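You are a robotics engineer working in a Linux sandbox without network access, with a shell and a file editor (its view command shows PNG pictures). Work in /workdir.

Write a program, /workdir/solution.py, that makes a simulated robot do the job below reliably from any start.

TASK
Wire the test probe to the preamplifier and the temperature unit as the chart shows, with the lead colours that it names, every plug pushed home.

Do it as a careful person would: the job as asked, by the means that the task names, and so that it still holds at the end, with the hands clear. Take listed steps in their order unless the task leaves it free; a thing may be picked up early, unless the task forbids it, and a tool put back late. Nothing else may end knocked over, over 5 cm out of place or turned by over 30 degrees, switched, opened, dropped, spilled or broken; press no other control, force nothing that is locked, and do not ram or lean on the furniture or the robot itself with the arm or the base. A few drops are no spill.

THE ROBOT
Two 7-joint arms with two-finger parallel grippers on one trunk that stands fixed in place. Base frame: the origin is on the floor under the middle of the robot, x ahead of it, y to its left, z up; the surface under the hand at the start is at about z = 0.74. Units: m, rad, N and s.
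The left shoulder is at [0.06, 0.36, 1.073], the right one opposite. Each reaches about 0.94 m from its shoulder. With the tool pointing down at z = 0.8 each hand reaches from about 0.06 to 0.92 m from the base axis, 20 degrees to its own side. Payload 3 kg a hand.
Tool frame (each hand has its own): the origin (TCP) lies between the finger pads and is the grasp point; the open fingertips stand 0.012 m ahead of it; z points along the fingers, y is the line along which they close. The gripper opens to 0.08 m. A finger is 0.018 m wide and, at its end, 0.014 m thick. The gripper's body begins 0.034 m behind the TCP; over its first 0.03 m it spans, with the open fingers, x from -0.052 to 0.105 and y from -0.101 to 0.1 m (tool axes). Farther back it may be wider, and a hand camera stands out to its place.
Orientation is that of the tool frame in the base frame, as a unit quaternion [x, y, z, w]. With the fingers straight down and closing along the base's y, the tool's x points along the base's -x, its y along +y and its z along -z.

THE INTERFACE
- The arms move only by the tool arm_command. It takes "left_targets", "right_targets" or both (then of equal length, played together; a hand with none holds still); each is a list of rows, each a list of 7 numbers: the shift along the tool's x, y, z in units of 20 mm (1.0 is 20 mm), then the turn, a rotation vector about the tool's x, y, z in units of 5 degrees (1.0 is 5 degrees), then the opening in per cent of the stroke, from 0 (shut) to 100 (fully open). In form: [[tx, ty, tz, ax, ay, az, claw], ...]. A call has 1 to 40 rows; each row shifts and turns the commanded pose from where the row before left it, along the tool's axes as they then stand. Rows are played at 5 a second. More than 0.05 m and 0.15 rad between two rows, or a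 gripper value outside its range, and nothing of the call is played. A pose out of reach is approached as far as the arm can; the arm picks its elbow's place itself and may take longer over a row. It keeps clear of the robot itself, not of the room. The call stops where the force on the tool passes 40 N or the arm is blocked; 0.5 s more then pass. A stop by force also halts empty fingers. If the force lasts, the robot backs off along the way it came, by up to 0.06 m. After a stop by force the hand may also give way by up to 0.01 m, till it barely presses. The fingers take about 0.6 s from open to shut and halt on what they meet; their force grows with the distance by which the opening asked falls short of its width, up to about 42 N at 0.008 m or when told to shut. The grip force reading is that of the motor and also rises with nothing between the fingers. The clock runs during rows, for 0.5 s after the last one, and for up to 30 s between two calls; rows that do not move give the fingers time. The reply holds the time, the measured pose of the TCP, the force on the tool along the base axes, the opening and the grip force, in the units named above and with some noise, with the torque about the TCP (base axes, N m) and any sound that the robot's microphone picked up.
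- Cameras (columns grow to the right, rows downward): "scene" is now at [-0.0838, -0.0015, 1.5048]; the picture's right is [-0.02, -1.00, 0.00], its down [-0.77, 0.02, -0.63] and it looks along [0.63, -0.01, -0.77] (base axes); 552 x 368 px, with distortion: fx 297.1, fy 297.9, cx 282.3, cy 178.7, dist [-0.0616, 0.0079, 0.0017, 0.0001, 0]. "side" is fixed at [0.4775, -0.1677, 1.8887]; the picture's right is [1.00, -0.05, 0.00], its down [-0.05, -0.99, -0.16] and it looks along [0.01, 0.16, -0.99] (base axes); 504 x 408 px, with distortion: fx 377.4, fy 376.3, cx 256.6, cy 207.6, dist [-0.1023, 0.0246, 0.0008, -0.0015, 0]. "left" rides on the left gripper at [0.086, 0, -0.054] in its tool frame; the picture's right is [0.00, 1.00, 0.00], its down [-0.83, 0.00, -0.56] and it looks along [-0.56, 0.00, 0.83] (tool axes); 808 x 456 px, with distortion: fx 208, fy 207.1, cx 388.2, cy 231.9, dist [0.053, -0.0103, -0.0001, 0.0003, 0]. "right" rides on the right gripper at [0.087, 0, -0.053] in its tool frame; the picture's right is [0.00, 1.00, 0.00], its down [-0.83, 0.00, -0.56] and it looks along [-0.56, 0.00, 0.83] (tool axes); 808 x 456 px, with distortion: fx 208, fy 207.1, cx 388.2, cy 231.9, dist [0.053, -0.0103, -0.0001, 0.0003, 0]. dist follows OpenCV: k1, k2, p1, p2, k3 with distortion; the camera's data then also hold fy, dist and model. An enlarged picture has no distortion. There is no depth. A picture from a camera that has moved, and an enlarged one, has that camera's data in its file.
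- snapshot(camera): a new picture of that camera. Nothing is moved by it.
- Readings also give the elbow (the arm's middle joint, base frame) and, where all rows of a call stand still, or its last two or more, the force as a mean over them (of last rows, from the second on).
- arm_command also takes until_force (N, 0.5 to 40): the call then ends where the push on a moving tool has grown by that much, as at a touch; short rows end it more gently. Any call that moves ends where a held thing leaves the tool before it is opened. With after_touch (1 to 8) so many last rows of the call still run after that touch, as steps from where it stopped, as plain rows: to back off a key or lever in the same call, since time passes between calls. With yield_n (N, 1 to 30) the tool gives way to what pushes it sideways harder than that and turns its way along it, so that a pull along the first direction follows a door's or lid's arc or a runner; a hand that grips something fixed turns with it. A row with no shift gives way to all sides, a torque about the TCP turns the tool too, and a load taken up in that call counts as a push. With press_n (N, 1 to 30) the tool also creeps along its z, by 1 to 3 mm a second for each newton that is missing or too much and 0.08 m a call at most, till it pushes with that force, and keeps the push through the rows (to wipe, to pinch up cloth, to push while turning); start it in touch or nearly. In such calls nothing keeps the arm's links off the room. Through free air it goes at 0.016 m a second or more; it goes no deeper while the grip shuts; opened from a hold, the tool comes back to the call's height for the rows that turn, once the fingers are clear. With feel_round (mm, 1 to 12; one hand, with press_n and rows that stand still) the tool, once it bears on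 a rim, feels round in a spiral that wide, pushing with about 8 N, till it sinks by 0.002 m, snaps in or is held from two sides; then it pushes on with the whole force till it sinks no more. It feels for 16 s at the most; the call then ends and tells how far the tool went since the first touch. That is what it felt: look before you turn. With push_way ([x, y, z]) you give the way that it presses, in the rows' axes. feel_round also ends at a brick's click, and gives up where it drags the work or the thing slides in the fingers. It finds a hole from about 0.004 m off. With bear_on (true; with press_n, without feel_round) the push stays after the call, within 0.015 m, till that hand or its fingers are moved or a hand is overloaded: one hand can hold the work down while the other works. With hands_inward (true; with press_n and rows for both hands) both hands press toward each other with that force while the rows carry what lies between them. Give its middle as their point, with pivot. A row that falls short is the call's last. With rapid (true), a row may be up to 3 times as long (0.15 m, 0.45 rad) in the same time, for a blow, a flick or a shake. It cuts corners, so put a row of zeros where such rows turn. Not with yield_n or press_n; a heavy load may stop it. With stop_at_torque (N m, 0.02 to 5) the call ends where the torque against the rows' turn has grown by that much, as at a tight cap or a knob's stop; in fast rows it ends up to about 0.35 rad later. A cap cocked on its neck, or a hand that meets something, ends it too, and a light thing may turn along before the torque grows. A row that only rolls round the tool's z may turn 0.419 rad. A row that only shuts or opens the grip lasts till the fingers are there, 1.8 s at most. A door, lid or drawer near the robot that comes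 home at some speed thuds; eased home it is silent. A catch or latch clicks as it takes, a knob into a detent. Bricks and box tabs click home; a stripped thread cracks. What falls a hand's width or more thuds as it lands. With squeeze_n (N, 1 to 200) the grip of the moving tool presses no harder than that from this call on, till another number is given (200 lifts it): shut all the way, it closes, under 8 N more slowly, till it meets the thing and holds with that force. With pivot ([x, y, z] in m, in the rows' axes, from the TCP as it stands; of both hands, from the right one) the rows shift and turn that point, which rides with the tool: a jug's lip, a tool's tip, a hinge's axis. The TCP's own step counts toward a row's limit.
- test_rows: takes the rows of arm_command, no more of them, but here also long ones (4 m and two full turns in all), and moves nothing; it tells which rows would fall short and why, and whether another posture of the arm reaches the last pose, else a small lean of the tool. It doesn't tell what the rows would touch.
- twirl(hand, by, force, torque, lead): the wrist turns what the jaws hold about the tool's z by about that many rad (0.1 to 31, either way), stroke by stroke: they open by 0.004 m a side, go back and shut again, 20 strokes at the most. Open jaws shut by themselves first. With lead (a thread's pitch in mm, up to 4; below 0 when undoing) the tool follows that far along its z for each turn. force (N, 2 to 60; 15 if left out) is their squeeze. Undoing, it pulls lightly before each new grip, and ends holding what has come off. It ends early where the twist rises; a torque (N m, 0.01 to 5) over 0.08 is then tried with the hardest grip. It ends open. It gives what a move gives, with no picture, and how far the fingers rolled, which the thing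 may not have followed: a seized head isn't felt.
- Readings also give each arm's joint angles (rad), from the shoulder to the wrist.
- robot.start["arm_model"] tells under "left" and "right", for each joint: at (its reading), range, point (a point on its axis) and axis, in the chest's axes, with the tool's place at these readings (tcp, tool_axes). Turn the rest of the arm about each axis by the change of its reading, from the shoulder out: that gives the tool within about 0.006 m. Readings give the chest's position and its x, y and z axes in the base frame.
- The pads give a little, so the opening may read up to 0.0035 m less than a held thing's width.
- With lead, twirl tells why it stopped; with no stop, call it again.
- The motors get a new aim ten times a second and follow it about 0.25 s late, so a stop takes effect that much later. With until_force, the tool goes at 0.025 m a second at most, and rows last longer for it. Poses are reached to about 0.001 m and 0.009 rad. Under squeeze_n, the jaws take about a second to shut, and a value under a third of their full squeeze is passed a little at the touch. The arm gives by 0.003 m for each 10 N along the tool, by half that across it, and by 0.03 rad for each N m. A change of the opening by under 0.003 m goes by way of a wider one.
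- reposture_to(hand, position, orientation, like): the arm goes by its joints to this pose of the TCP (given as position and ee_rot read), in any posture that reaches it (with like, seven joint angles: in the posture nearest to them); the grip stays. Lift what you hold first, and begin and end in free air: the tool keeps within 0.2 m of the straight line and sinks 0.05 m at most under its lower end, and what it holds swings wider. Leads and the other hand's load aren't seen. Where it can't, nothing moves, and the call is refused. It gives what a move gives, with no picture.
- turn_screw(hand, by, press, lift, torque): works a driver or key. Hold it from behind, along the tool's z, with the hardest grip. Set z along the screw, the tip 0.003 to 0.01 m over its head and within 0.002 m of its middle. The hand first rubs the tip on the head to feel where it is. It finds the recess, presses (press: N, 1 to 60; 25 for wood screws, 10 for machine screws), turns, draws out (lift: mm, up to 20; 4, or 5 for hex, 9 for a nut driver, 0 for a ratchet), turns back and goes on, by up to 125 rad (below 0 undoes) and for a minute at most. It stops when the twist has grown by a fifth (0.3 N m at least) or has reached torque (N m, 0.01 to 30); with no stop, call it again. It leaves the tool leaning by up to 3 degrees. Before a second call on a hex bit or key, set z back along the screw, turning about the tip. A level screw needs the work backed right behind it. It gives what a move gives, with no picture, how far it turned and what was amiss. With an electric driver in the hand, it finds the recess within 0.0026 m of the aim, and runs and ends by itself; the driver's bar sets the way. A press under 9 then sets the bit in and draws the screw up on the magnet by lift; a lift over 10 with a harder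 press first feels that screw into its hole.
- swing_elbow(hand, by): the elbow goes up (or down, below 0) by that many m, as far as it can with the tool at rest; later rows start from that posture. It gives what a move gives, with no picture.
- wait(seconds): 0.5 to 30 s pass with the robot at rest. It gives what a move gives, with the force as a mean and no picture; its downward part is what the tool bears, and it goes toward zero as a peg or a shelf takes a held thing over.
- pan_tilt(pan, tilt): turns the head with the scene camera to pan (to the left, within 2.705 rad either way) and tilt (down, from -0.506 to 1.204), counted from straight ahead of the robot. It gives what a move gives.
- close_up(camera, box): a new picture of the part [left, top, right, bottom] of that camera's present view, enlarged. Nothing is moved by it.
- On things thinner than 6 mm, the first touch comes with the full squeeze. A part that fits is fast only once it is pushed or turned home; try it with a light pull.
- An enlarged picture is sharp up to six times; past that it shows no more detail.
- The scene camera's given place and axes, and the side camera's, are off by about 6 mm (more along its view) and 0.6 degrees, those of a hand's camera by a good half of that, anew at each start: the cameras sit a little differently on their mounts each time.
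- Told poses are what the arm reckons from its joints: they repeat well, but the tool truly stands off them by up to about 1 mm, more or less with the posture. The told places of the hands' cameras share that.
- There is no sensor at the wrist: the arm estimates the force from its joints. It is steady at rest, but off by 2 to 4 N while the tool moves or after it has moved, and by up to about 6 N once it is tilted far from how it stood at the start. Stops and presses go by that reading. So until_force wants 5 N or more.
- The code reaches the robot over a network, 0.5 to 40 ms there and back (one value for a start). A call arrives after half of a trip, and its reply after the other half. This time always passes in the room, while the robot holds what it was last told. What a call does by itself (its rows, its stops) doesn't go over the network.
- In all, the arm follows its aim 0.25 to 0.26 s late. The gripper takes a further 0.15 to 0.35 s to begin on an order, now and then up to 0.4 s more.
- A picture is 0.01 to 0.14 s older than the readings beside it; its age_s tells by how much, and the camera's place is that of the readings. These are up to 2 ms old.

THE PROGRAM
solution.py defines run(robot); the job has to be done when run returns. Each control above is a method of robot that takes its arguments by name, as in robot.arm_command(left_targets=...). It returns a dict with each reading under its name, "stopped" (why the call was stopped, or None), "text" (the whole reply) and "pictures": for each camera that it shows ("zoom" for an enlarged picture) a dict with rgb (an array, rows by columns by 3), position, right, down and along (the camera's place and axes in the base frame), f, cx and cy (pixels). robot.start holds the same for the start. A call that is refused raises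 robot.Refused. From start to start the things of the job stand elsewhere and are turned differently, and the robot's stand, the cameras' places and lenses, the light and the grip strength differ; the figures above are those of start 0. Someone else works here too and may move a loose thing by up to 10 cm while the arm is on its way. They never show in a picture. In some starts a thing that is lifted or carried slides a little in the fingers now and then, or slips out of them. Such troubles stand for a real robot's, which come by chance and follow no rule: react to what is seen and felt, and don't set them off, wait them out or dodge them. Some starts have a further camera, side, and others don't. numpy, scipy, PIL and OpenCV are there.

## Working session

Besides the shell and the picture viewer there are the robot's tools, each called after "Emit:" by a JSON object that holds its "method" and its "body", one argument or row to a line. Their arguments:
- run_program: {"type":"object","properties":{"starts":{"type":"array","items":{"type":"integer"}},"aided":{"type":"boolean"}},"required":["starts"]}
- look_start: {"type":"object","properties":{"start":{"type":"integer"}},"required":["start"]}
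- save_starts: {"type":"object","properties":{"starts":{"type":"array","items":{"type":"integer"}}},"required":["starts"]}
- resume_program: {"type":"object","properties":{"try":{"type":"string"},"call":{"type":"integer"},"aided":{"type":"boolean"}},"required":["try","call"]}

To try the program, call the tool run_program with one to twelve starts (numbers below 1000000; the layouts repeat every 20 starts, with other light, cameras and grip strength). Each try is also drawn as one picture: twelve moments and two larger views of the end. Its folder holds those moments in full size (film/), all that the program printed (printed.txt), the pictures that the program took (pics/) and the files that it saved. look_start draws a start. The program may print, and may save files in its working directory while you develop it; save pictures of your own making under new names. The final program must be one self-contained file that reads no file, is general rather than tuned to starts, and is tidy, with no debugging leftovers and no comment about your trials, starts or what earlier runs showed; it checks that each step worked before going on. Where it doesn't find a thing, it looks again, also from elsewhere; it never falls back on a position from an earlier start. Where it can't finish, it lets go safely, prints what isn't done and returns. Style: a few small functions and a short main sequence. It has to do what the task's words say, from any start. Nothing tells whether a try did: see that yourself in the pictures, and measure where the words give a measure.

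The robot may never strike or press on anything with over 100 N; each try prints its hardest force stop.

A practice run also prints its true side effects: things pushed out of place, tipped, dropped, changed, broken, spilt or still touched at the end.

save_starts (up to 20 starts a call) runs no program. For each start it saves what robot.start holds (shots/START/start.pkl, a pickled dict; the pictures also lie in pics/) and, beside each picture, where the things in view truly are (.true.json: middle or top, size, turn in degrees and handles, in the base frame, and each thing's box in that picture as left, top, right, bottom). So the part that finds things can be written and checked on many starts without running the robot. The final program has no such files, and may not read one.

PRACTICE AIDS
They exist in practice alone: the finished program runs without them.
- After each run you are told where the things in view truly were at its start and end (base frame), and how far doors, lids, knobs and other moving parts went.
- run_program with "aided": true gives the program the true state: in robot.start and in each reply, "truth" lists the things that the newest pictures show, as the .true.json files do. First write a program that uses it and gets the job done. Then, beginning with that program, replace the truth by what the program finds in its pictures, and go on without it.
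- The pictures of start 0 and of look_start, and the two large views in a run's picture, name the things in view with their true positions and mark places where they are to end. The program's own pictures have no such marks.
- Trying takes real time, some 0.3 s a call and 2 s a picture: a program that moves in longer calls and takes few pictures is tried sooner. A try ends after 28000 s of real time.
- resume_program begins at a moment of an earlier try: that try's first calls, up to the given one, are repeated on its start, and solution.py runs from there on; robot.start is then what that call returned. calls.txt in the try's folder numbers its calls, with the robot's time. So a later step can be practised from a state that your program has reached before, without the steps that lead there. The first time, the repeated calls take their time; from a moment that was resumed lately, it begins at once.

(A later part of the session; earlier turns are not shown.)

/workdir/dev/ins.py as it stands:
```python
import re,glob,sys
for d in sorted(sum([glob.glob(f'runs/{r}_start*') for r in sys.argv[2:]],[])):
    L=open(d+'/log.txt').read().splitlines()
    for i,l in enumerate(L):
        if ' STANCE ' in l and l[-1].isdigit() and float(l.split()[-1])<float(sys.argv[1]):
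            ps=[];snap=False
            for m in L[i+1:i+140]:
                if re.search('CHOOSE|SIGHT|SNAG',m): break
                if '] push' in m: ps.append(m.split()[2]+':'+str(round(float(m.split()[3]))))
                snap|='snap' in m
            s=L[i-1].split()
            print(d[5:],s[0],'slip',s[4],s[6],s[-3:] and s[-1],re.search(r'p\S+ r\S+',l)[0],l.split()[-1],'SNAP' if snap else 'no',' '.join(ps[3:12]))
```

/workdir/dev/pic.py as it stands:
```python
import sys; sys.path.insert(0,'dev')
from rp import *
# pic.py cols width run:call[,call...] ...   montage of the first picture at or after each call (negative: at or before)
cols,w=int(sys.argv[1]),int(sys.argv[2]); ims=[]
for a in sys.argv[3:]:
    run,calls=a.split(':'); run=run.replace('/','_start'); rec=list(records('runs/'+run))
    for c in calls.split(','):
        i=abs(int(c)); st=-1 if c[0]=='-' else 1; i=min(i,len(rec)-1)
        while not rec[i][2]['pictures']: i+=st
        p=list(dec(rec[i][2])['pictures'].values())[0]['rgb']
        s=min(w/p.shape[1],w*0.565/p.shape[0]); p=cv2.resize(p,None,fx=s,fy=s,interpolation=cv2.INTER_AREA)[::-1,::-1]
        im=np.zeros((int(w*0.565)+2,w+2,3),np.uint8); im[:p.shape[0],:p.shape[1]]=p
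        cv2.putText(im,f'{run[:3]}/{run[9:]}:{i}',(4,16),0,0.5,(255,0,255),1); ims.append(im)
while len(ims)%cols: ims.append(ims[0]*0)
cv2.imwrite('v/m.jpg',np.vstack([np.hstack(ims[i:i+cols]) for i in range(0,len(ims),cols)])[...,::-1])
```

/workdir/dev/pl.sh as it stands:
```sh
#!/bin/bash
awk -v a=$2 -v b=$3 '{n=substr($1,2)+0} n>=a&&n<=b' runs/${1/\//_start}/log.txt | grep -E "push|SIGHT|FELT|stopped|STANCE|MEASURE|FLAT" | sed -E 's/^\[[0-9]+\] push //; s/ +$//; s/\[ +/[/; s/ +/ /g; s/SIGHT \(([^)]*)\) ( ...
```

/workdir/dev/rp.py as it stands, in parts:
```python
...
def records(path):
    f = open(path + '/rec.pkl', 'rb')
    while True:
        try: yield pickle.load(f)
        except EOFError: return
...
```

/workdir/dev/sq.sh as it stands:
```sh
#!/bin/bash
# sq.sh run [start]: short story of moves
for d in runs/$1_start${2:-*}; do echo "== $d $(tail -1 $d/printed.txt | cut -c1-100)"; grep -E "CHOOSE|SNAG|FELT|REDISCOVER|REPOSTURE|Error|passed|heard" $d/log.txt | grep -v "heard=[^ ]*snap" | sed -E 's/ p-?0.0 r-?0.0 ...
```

View /workdir/runs/023_start31/film.png

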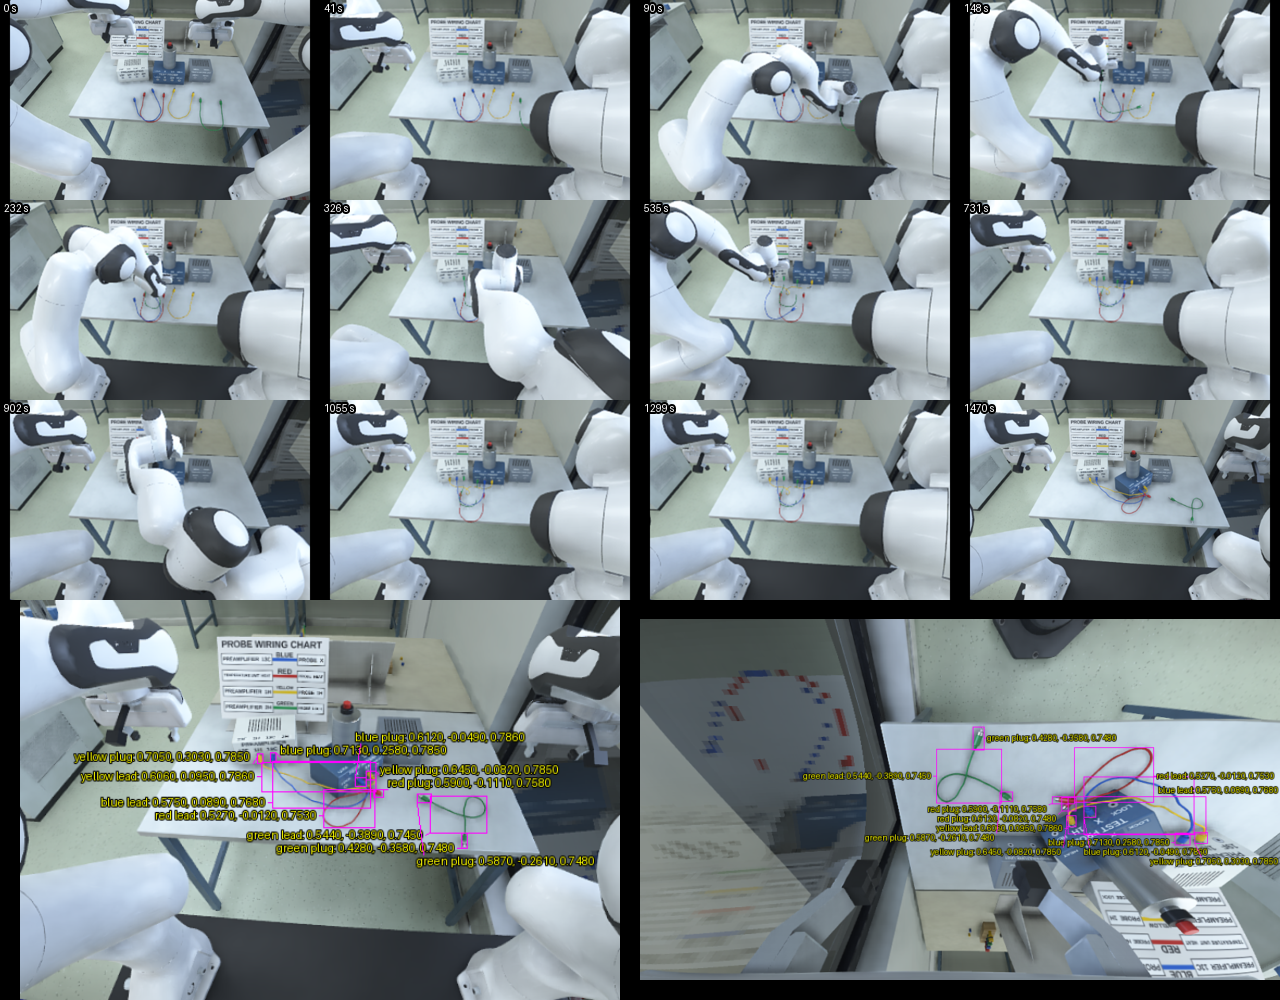

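```bash
cd /workdir; source dev/sh.fn; sh 023_start31 3133 3158 | sed -E 's/ q=\[[^]]*\]//' | cut -c1-170; grep -E "SURVEY" runs/023_start31/log.txt | head -3 | cut -c1-300; python3 dev/pic.py 2 606 023_start31:50,55,400,-3140,-3142,3160
```

```text
[3133] CHOOSE 20.3234 right LONG red (0.5975 0.2132 0.7480 y13.0 p-0.0 r0.0) skew -15 clutter 0.1574 (0.7462 -0.1565 0.7851 y-0.0 p-0.0 r0.0)
[3135] t=1374.1 r (0.5866 0.2098 1.0611 y-2.8 p27.8 r0.3) F=[-1.5 -0.7 4.5] w=0.0496 
[3136] t=1375.6 r (0.5866 0.2108 0.8727 y-2.6 p28.0 r0.5) F=[-0.1 0.4 4.6] w=0.0496 
[3137] CLUTTER 0.179
[3138] t=1379.4 r (0.5873 0.2126 0.8015 y-7.9 p27.9 r0.3) F=[-0.2 0.4 3.7] w=0.0496 
[3139] MEASURE (0.5988 0.2134 0.7477 y8.8 p3.9 r0.2) 0.2512 clutter 0.1698 T[ 0.1 -0.4 0.3] y-3 tilt90
[3139] FLAT (0.5984 0.2133 0.7480 y7.2 p-0.0 r0.0) 0.2509 T[ 0.5 -0.4 0. ] y-1 tilt90
[3140] t=1381.2 r (0.5875 0.2136 0.7770 y-8.3 p27.8 r0.2) F=[ 1.4 -0.1 5.1] w=0.0287 
[3141] t=1382.1 r (0.5854 0.2120 0.7757 y-7.8 p27.8 r0.2) F=[1.1 0.3 4.4] w=0.0287 
[3142] t=1383.6 r (0.5860 0.2117 0.7585 y-7.8 p28.0 r0.2) F=[-0.3 0.2 3.7] w=0.0287 
[3143] t=1384.7 r (0.5860 0.2121 0.7568 y-7.9 p27.9 r0.3) F=[0.3 0.1 5. ] w=0.0287 
[3144] t=1386.2 r (0.5852 0.2121 0.7568 y-7.9 p28.1 r0.3) F=[0.9 0.5 6. ] w=0.0145 
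[3145] t=1391.5 r (0.5858 0.2105 0.8732 y-7.7 p28.0 r0.1) F=[0.5 1.4 2. ] w=0.0145 
[3146] t=1396.9 r (0.5887 0.2087 0.9573 y-6.5 p27.7 r-0.1) F=[ 3. 1. -3.5] w=0.0145 stopped in row 3 (right hand): the force on the tool changed by as much as w
[3147] t=1397.6 r (0.5875 0.2099 0.9568 y-6.4 p27.7 r-0.1) F=[ 3.4 0.4 -3.2] w=0.0145 
[3147] PLACE red (0.5379 -0.0165 0.7480 y0.0 p-0.0 r0.0) 1.1526
[3148] t=1408.2 r (0.5528 -0.0136 0.8722 y-0.1 p28.1 r0.3) F=[2.1 2.1 1.2] w=0.0145 heard=pop
[3149] t=1412.9 r (0.5237 -0.0141 0.7717 y-0.1 p28.2 r0.3) F=[-0.4 1. 3.9] w=0.0145 
[3150] t=1414.0 r (0.5238 -0.0138 0.7601 y-0.1 p28.2 r0.3) F=[-0.4 1.3 6.8] w=0.0145 
[3151] t=1415.4 r (0.5233 -0.0129 0.7595 y0.0 p28.4 r0.3) F=[-2.6 2.2 11. ] w=0.0145 
[3152] t=1417.7 r (0.5230 -0.0127 0.7601 y0.0 p28.4 r0.3) F=[-0.9 1.4 4. ] w=0.0365 
[3153] t=1419.7 r (0.5107 -0.0147 0.8723 y0.0 p28.4 r0.3) F=[0.1 1.2 3. ] w=0.0365 
[3153] SNAG the right arm did not arrive (stopped in row 3 (right hand): the force on the tool changed by as much as was asked; the commanded pose now lies on the row's l
[3155] t=1423.1 r (0.4196 -0.4294 1.0974 y0.2 p0.3 r0.7) F=[0.5 1.4 2.4] w=0.08 heard=pop, thud, thud
[3157] t=1425.2 l (0.5676 0.2500 0.9996 y-0.4 p-7.8 r-0.1) F=[-1.6 1.3 0.7] w=0.0798 

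[56] SURVEY b(0.5465 0.2465 0.7480 y21.7 ) g(0.5699 -0.1839 0.7480 y-4.1 ) y(0.6180 -0.1388 0.7480 y-12.4 ) r(0.5966 0.1894 0.7480 y0.8 ) b(0.6347 0.1370 0.7480 y25.5 ) g(0.5602 -0.3138 0.7480 y-4.8 ) y(0.6464 -0.0098 0.7480 y-12.4 ) r(0.5979 0.0579 0.7480 y0.6 ) 115
[113] SURVEY b(0.5460 0.2472 0.7480 y21.8 ) y(0.6185 -0.1391 0.7480 y-13.1 ) r(0.5963 0.1869 0.7480 y-8.2 ) b(0.6341 0.1375 0.7480 y24.9 ) g(0.5101 -0.0430 0.7480 y-66.3 ) y(0.6469 -0.0100 0.7480 y-12.5 ) r(0.5974 0.0586 0.7480 y0.8 ) 127
[163] SURVEY b(0.5469 0.2470 0.7480 y21.8 ) y(0.6183 -0.1389 0.7480 y-12.3 ) r(0.5971 0.1884 0.7480 y2.8 ) b(0.6352 0.1373 0.7480 y24.7 ) y(0.6468 -0.0098 0.7480 y-12.7 ) r(0.5986 0.0581 0.7480 y0.8 ) 92
```

View /workdir/v/m.jpg

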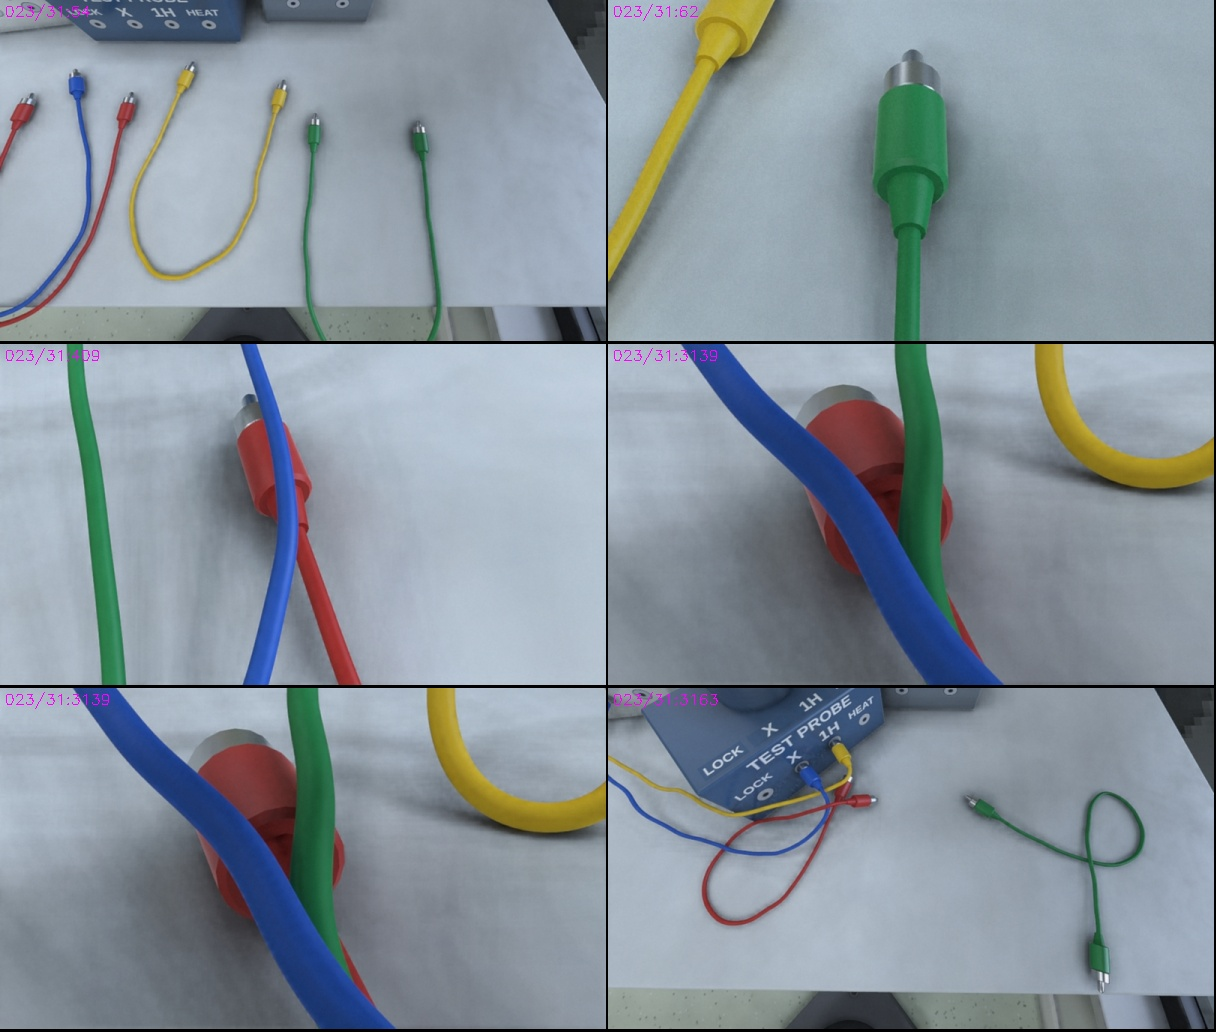

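```bash
cd /workdir; source dev/sh.fn; sh 023_start35 48 56 | sed -E 's/ q=\[[^]]*\]//' | cut -c1-190; python3 - <<'E'
import sys; sys.path.insert(0,'dev')
from rp import *
rec=list(records('runs/023_start35'))
for i in range(50,55):
    n,kw,r=rec[i]
    if r.get('stopped'): print(i,r['text'][:700])
rec=list(records('runs/023_start31'))
import collections
c=collections.Counter()
for i in range(545,663):
    n,kw,r=rec[i]
    if n=='test_rows':
        k=[x for x in kw][0]; c[k,len(kw[k]),r['text'][:170]]+=1
for k,v in c.most_common(8): print(v,k)
E
```

```text
[48] t=64.2 r (0.5518 -0.2954 0.9019 y-35.5 p22.6 r-0.2) F=[-0.7 -2.4 0.3] w=0.0801 
[50] t=65.9 r (0.5599 -0.3714 0.8716 y-35.4 p22.7 r-0.2) F=[-0.9 -0.6 -0.3] w=0.0 
[51] t=69.2 r (0.5596 -0.3718 0.8031 y-35.3 p22.8 r-0.2) F=[ 0.3 -1.1 0.3] w=0.0 
[52] t=71.4 r (0.5716 -0.3802 0.8035 y-35.1 p22.3 r-0.2) F=[-0.2 -1. -0.4] w=0.0 stopped in row 9 (right hand): the force on the tool passed its limit at 40 N 
[53] t=73.1 r (0.5599 -0.3723 0.8716 y-35.1 p22.7 r0.2) F=[ 0.8 -1.8 -1.7] w=0.0 
[55] t=75.1 r (0.5525 -0.2969 0.9021 y-35.2 p22.8 r-0.0) F=[ 0.6 -1.3 -0.2] w=0.0 
[56] NUDGE (0.6136 -0.3396 0.7846 y-35.3 p-0.0 r0.0) (0.6135 -0.3427 0.7846 y-33.9 p-0.0 r0.0) -0.0033

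52 time: 71.4
left_position: [0.4211, 0.4293, 1.1002]
left_ee_rot: [0.0, 1.0, -0.001, 0.001]
left_wrist_force: [1.1, 1.1, 0.7]
left_ft_torque: [-0.08, -0.02, -0.09]
left_gripper_width: 0.0801
left_grip_force: 0.2
left_joint angles: [0.115, -0.611, -0.269, 2.559, -0.164, 1.18, -0.045]
left_elbow: [-0.053, 0.395, 1.3779]
right_position: [0.5716, -0.3802, 0.8035]
right_ee_rot: [0.296, 0.935, -0.06, 0.184]
right_wrist_force: [-0.2, -1.0, -0.4]
right_ft_torque: [-0.03, 0.3, 0.15]
right_gripper_width: 0.0
right_grip_force: 0.0
right_joint angles: [-1.861, -0.963, 2.094, 2.342, 1.587, 0.433, -0.368]
right_elbow: [0.2089, -0.1092, 1.2188]
right joints allow a turn about the tool's z of: [2.443, -3.316]
30 ('left_targets', 2, 'every row is in reach')
29 ('right_targets', 2, 'every row is in reach')
9 ('left_targets', 10, 'left hand would fall short: row 5, 6, 7 (row 5: the arm is stretched; short by 0.152 m and 0.0 rad; another posture of the arm reaches the last pose)')
6 ('right_targets', 10, 'right hand would fall short: row 5 (row 5: the arm is stretched; short by 0.033 m and 0.0 rad; another posture of the arm reaches the last pose)')
6 ('left_targets', 10, 'left hand would fall short: row 5, 6, 7 (row 5: the arm is stretched; short by 0.153 m and 0.0 rad; another posture of the arm reaches the last pose)')
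4 ('right_targets', 10, 'right hand would fall short: row 5 (row 5: the arm is stretched; short by 0.037 m and 0.0 rad; another posture of the arm reaches the last pose)')
3 ('left_targets', 10, 'left hand would fall short: row 5, 6, 7 (row 5: the arm is stretched; short by 0.151 m and 0.0 rad; another posture of the arm reaches the last pose)')
3 ('right_targets', 10, 'right hand would fall short: row 5 (row 5: the arm is stretched; short by 0.032 m and 0.0 rad; another posture of the arm reaches the last pose)')
```

```bash
cd /workdir; W=120 dev/sq.sh 023 39 | grep -v REPO | sed -n 4,60p;  W=150 dev/sq.sh 023 35 | grep -v REPO | tail -8
```

```text
[82] CHOOSE -0.104 right plug red (0.611 -0.051 y10.1) (0.682 -0.218)
[137] CHOOSE -8.504 right LONG red (0.484 -0.394 y-74.6) clutter 0.003 (0.743 -0.323)
[186] CHOOSE 0.256 left plug blue (0.474 0.093 y-32.3) (0.670 0.077)
[244] CHOOSE -5.960 left cable0.115 blue (0.539 0.089 y-59.1) None
[274] CHOOSE -6.640 right plug blue (0.583 0.021 y16.4) skew 30 clutter 0.046 (0.689 -0.118)
[280] SNAG another lead is in the way of the fingers
[294] CHOOSE -4.782 left cable0.075 blue (0.509 0.012 y3.2) None
[324] CHOOSE -6.784 right plug blue (0.554 -0.022 y-61.7) skew -15 (0.689 -0.118)
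[375] CHOOSE 0.361 right LONG green (0.574 -0.332 y21.2) (0.691 -0.068)
[431] CHOOSE -8.744 right plug green (0.523 0.027 y57.5) skew -15 (0.675 0.027)
[482] CHOOSE 0.465 right plug yellow (0.578 -0.263 y-43.4) skew 30 (0.685 -0.168)
[538] CHOOSE -4.443 right RESTART yellow (0.670 -0.167) clutter 0.132 (0.685 -0.168 0.784 y-4.0)
[545]    t=938.2 r (0.642 -0.166 0.789 y-4.3 p23.2 r-0.0) w=0.014  heard=pop
[611] SNAG the plug did not go in
[625] CHOOSE 1.151 right plug yellow (0.539 -0.282 y-31.2) (0.686 -0.168)
[680] CHOOSE -0.438 right RESTART yellow (0.678 -0.170) clutter 0.098 (0.693 -0.171 0.784 y-2.3)
[687]    t=1226.7 r (0.651 -0.169 0.789 y-2.6 p23.1 r-0.3) w=0.014  heard=pop
[758] SNAG the plug did not go in
[772] CHOOSE 2.156 right plug yellow (0.559 -0.297 y-30.9) (0.700 -0.172)
[827] CHOOSE -4.028 right cable0.125 yellow (0.549 -0.064 y22.6) None
[833] SNAG the cable is no longer there
[847] CHOOSE 1.071 right RESTART yellow (0.691 -0.173) clutter 0.074 (0.706 -0.173 0.784 y-0.3)
[854]    t=1540.7 r (0.664 -0.172 0.788 y-0.7 p23.3 r-0.2) w=0.014  heard=pop
[879]    t=1621.2 r (0.681 -0.175 0.790 y-0.2 p17.2 r0.3) w=0.014 stopped in row 3 (right hand): the force on the tool p
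[895] SNAG there is no room for the hand
[909] CHOOSE 3.655 right plug yellow (0.560 -0.296 y-33.8) (0.709 -0.175)
[964] CHOOSE -4.394 left plug yellow (0.537 0.014 y104.4) skew -30 (0.663 0.127)
[970] SNAG another lead is in the way of the fingers
[986] CHOOSE -1.581 left plug yellow (0.537 0.015 y105.4) skew -30 (0.663 0.127)
[992] SNAG another lead is in the way of the fingers
[1008] CHOOSE 1.445 left plug yellow (0.536 0.018 y106.7) skew -30 (0.663 0.127)
[1014] SNAG another lead is in the way of the fingers
[1030] CHOOSE 3.051 left plug yellow (0.537 0.014 y104.4) skew -30 (0.663 0.127)
[1036] SNAG another lead is in the way of the fingers
[1052] CHOOSE 4.302 right cable0.085 yellow (0.525 -0.058 y42.3) clutter 0.092 None
[1058] SNAG another lead is in the way of the fingers
[1072] CHOOSE 7.005 left plug yellow (0.536 0.018 y106.9) skew -30 (0.663 0.127)
[1078] SNAG another lead is in the way of the fingers
[1094] CHOOSE 5.549 right cable0.105 yellow (0.509 -0.070 y35.4) clutter 0.077 None
[1100] SNAG another lead is in the way of the fingers
[1114] CHOOSE 8.570 right cable0.085 yellow (0.526 -0.058 y39.3) clutter 0.074 None
[1124] SNAG something is in the way of the fingers
[1138] CHOOSE 9.072 right RESTART yellow (0.693 -0.175) clutter 0.030 (0.708 -0.175 0.784 y0.5)
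[1145]    t=2003.1 r (0.662 -0.175 0.791 y1.1 p23.2 r-0.2) w=0.014  heard=pop
[1188] CHOOSE 1.373 left plug yellow (0.526 0.039 y103.7) skew -45 (0.663 0.127)
[1214] FELT s z of: [5.236, -2.269]
heard: snap
[413] CHOOSE 0.733 right plug yellow (0.478 -0.283 y5.0) skew 30 (0.575 -0.170)
[449]    t=786.0 r (0.549 -0.172 0.791 y4.2 p17.4 r0.1) w=0.015 stopped in row 3 (right hand): the force on the tool passed its limit at 40 N (the rea
[475]    t=820.0 r (0.555 -0.173 0.793 y4.8 p17.6 r-0.0) w=0.015 stopped in row 2 (right hand): the force on the tool passed its limit at 40 N (the re
[485] SNAG the plug did not go in
[499] CHOOSE 0.570 left plug yellow (0.403 0.095 y1.2) (0.566 0.130)
[556] CHOOSE -4.039 left RESTART yellow (0.552 0.131) clutter 0.126 (0.567 0.130 0.785 y-2.0)
[563]    t=985.8 l (0.521 0.131 0.792 y-1.8 p23.1 r0.1) w=0.015  heard=pop
[611] CHOOSE -4.668 left plug yellow (0.386 0.043 y-118.3) skew -15 clutter 0.040 (0.577 -0.171)
```

```bash
cd /workdir; dev/pl.sh 023/35 413 485; dev/pl.sh 023/39 538 611; dev/pl.sh 023/39 680 758;  dev/pl.sh 023/39 847 895; dev/pl.sh 023/39 482 530; python3 dev/ins.py 1 023 | awk '{print $5,$6,$7,$10}' | sort | uniq -c | sort -k3,3 -k2,2| awk '$3!="tilt90" && $3!="tilt91" && $3!="tilt92" && $3!="tilt89"' | tr -s ' ' | tr '\n' ';'
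```

```text
[419] MEASURE 0.7490 p-4.8 0.4688 clutter 0.0 T[-0.4 0.3 -1. ] y-2 tilt90;[419] FLAT 0.7480 p-0.0 0.4443 T[-1.5 -0.3 0. ] y0 tilt90;[436] ;SIGHT -0.0005 0.0000 0.0003 y0.0 p16.0 r0.0 sc 1.4328 T[-3.5 -0.2 0.7] y2 tilt103;[436] STANCE (0.5526 -0.1720 0.7899 y4.0 p17.0 r0.0) -0.0004;15.0 0.0 [0. 0.];12.8 -0.6 [-0.1 0.5];11.0 2.1 [-0.8 1.7];9.2 3.0 [0.1 3.2];7.2 3.1 [0.4 3.6];6.1 7.1 [-0.1 3.8];6.0 9.6 [-0.7 2.9];5.9 13.4 [-0.1 3. ];5.6 14.7 [0.3 2.1];4.6 13.7 [0.7 1.7];STOP[0.3 -0.3 -1.6];[458] ;SIGHT -0.0003 0.0000 -0.0003 y0.0 p12.0 r0.0 sc 1.4388 T[-3.1 -0.6 0.4] y1 tilt98;[458] STANCE (0.5541 -0.1733 0.7910 y4.6 p17.0 r0.0) 0.0007;15.3 0.0 [0. 0.];12.8 1.4 [0.9 0.7];11.2 0.0 [-0.4 0.5];8.8 0.6 [1. 0.2];7.0 1.8 [0.5 1.4];5.6 1.9 [3. 2.3];4.9 9.1 [1.7 0.1];4.6 11.2 [1.7 0.6];3.7 11.1 [1.4 2. ];3.2 13.4 [1.8 1.8];2.3 13.4 [0.4 1.4];2.0 16.3 [-0.6 3.4];0.3 13.4 [-0.7 2.4];-0.0 15.7 [-1.3 4. ];STOP[2.2 -1.2 -1.3];


[557] ;SIGHT -0.0002 0.0000 0.0018 y0.0 p9.0 r0.0 sc 1.3339 T[-2. -0.2 3.6] y0 tilt94;[557] STANCE (0.6625 -0.1671 0.7915 y-3.8 p17.0 r0.0) 0.0011;14.4 0.0 [0. 0.];12.6 0.2 [-0. -1.3];10.5 -0.4 [-0.2 -0.1];8.4 -0.0 [1.2 0.6];6.6 2.4 [3.2 -0.9];5.0 3.1 [1.9 -1.4];3.7 5.3 [1.6 -1.4];2.6 8.9 [1. -0.8];2.3 12.4 [1.2 -0.4];1.2 12.0 [1.6 -0.1];0.7 15.4 [1.6 1.3];0.7 18.2 [0.2 1.5];[580] ;SIGHT -0.0002 0.0000 0.0018 y0.0 p9.0 r0.0 sc 1.358 T[-1.9 -0.4 2.6] y0 tilt94;[580] STANCE (0.6630 -0.1673 0.7899 y-3.7 p17.0 r-0.0) -0.0001;14.9 0.0 [0. 0.];12.9 0.9 [0.6 0.4];10.9 0.9 [0.6 1.1];8.8 0.1 [1.3 1.9];6.3 0.6 [1.4 4. ];4.6 1.0 [2.2 3.7];4.2 6.2 [2. 5.1];4.0 10.5 [2. 3.8];3.9 12.1 [-0.2 2.9];2.9 13.8 [-0. 2.5];2.7 14.5 [0.2 2.1];0.7 12.9 [0.6 2.9];0.6 15.7 [0.6 2.8];-1.2 13.5 [-1.4 4.1];-1.4 14.8 [0.2 4.1];-2.9 16.4 [-0.1 3.3];-4.3 14.4 [-0.1 1.3];-4.7 17.0 [-0.8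 3. ];-6.8 12.5 [-0.6 0.7];


[699] ;SIGHT -0.0002 0.0000 0.0018 y0.0 p10.0 r0.0 sc 1.3241 T[-1.6 -1. 2.8] y1 tilt95;[699] STANCE (0.6710 -0.1702 0.7904 y-2.3 p17.0 r-0.0) 0.0007;15.1 0.0 [0. 0.];13.0 1.5 [-0.9 0.7];11.3 1.8 [-0.7 1. ];9.5 0.8 [0.6 1.7];7.6 -0.3 [-1.8 -0.9];5.9 1.7 [-0.4 -0.9];4.5 3.9 [-1.9 -1.1];2.3 6.5 [-1.3 -0.3];2.3 9.9 [-1.2 0. ];2.0 13.9 [-1.9 0.6];0.6 14.6 [-2.5 1.3];0.6 15.9 [-1.2 1.2];-0.4 15.1 [-4. 1.7];-0.6 16.6 [-1. 2.];-3.5 11.6 [-1.1 1.4];-3.5 13.8 [1.4 0.5];-4.0 15.8 [-1.2 0.2];-6.7 12.1 [-2.9 0.3];[728] ;SIGHT -0.0002 0.0000 0.0008 y0.0 p10.0 r0.0 sc 1.2472 T[-2.7 -0.2 2.3] y1 tilt94;[728] STANCE (0.6770 -0.1719 0.7906 y-1.3 p17.0 r0.0) 0.0005;14.5 0.0 [0. 0.];12.7 0.2 [-0.1 0. ];10.8 0.1 [0.4 -0.2];8.8 0.3 [-0.1 -1.3];6.7 0.4 [-0.5 -1.2];4.9 2.1 [0.1 2.3];3.9 4.4 [2. 1.8];2.1 6.6 [0.7 1.7];2.0 7.0 [1.9 2.2];1.6 10.5 [-0. 3.2];1.2 14.9 [0.5 3.1];1.1 15.1 [0.8 1.2];-0.7 14.8 [-0.6 1.1];-1.2 16.6 [-1.3 2.7];-3.2 12.7 [-0.5 0.8];-3.8 14.9 [-1.4 1.4];-4.1 14.5 [-0.9 -0.4];-6.7 12.0 [-1.2 -1.5];


[866] ;SIGHT -0.0003 0.0000 0.0022 y0.0 p13.0 r0.0 sc 1.2411 T[-3.4 -1.1 3.6] y1 tilt96;[866] STANCE (0.6828 -0.1737 0.7889 y-0.3 p17.0 r-0.0) -0.001;14.7 0.0 [0. 0.];12.6 -0.8 [-1.4 0.5];10.5 -1.7 [-1.2 0.9];8.5 -1.5 [-1.7 1.2];6.4 -0.1 [-0.8 2.5];5.7 6.0 [-1.2 1.9];5.4 8.4 [-0.7 1.7];4.6 8.8 [-0.4 0.9];3.7 11.8 [-1.1 2.1];3.3 13.5 [-2. 3.1];STOP[0. -0.6 2.1];[888] ;SIGHT -0.0003 0.0000 0.0020 y0.0 p12.0 r0.0 sc 1.2575 T[-3.3 -0.6 3.9] y1 tilt95;[888] STANCE (0.6853 -0.1756 0.7884 y0.4 p17.0 r-0.0) -0.0015;


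[488] MEASURE 0.7474 p-2.9 0.4681 clutter 0.0 T[1.1 0.1 0.6] y-1 tilt90;[488] FLAT 0.7480 p-0.0 0.4515 T[1.6 0.4 0. ] y0 tilt90;[505] ;SIGHT -0.0000 0.0000 -0.0006 y0.0 p4.0 r0.0 sc 1.3972 T[0.5 -0.2 -0.5] y0 tilt92;[505] STANCE (0.6620 -0.1671 0.7930 y-4.0 p21.5 r0.0) 0.0055;15.1 0.0 [0. 0.];13.6 1.4 [0.1 0.5];11.2 2.4 [0.2 -0.8];9.5 2.6 [0.9 -0.4];7.9 4.4 [2.1 -0.7];6.4 5.4 [-0.1 -1.6];5.0 7.2 [0.1 -0.9];4.3 9.7 [0.1 -1.8];3.8 10.9 [0.2 0.3];3.5 11.2 [0.8 -0.3];1.2 7.9 [0.7 0.7] snap;0.3 8.7 [0.9 0.9];-0.5 9.0 [0.4 1.6];-0.5 11.4 [-0.3 1.9];


 1 p16.0 tilt103 p17.0 no; 1 p-3.0 tilt83 p23.5 SNAP; 1 p-3.0 tilt84 p23.5 SNAP; 1 p-2.0 tilt87 p23.0 SNAP; 1 p-1.0 tilt88 p23.0 SNAP; 2 p-2.0 tilt88 p23.0 SNAP; 1 p1.0 tilt93 p23.0 SNAP; 1 p10.0 tilt94 p17.0 no; 1 p5.0 tilt94 p24.7 SNAP; 2 p9.0 tilt94 p17.0 no; 1 p10.0 tilt95 p17.0 no; 1 p12.0 tilt95 p17.0 no; 1 p3.0 tilt95 p22.5 SNAP; 1 p13.0 tilt96 p17.0 no; 1 p5.0 tilt96 p20.5 SNAP; 1 p8.0 tilt96 p17.5 SNAP; 1 p9.0 tilt96 p17.0 SNAP; 1 p12.0 tilt98 p17.0 no;
```

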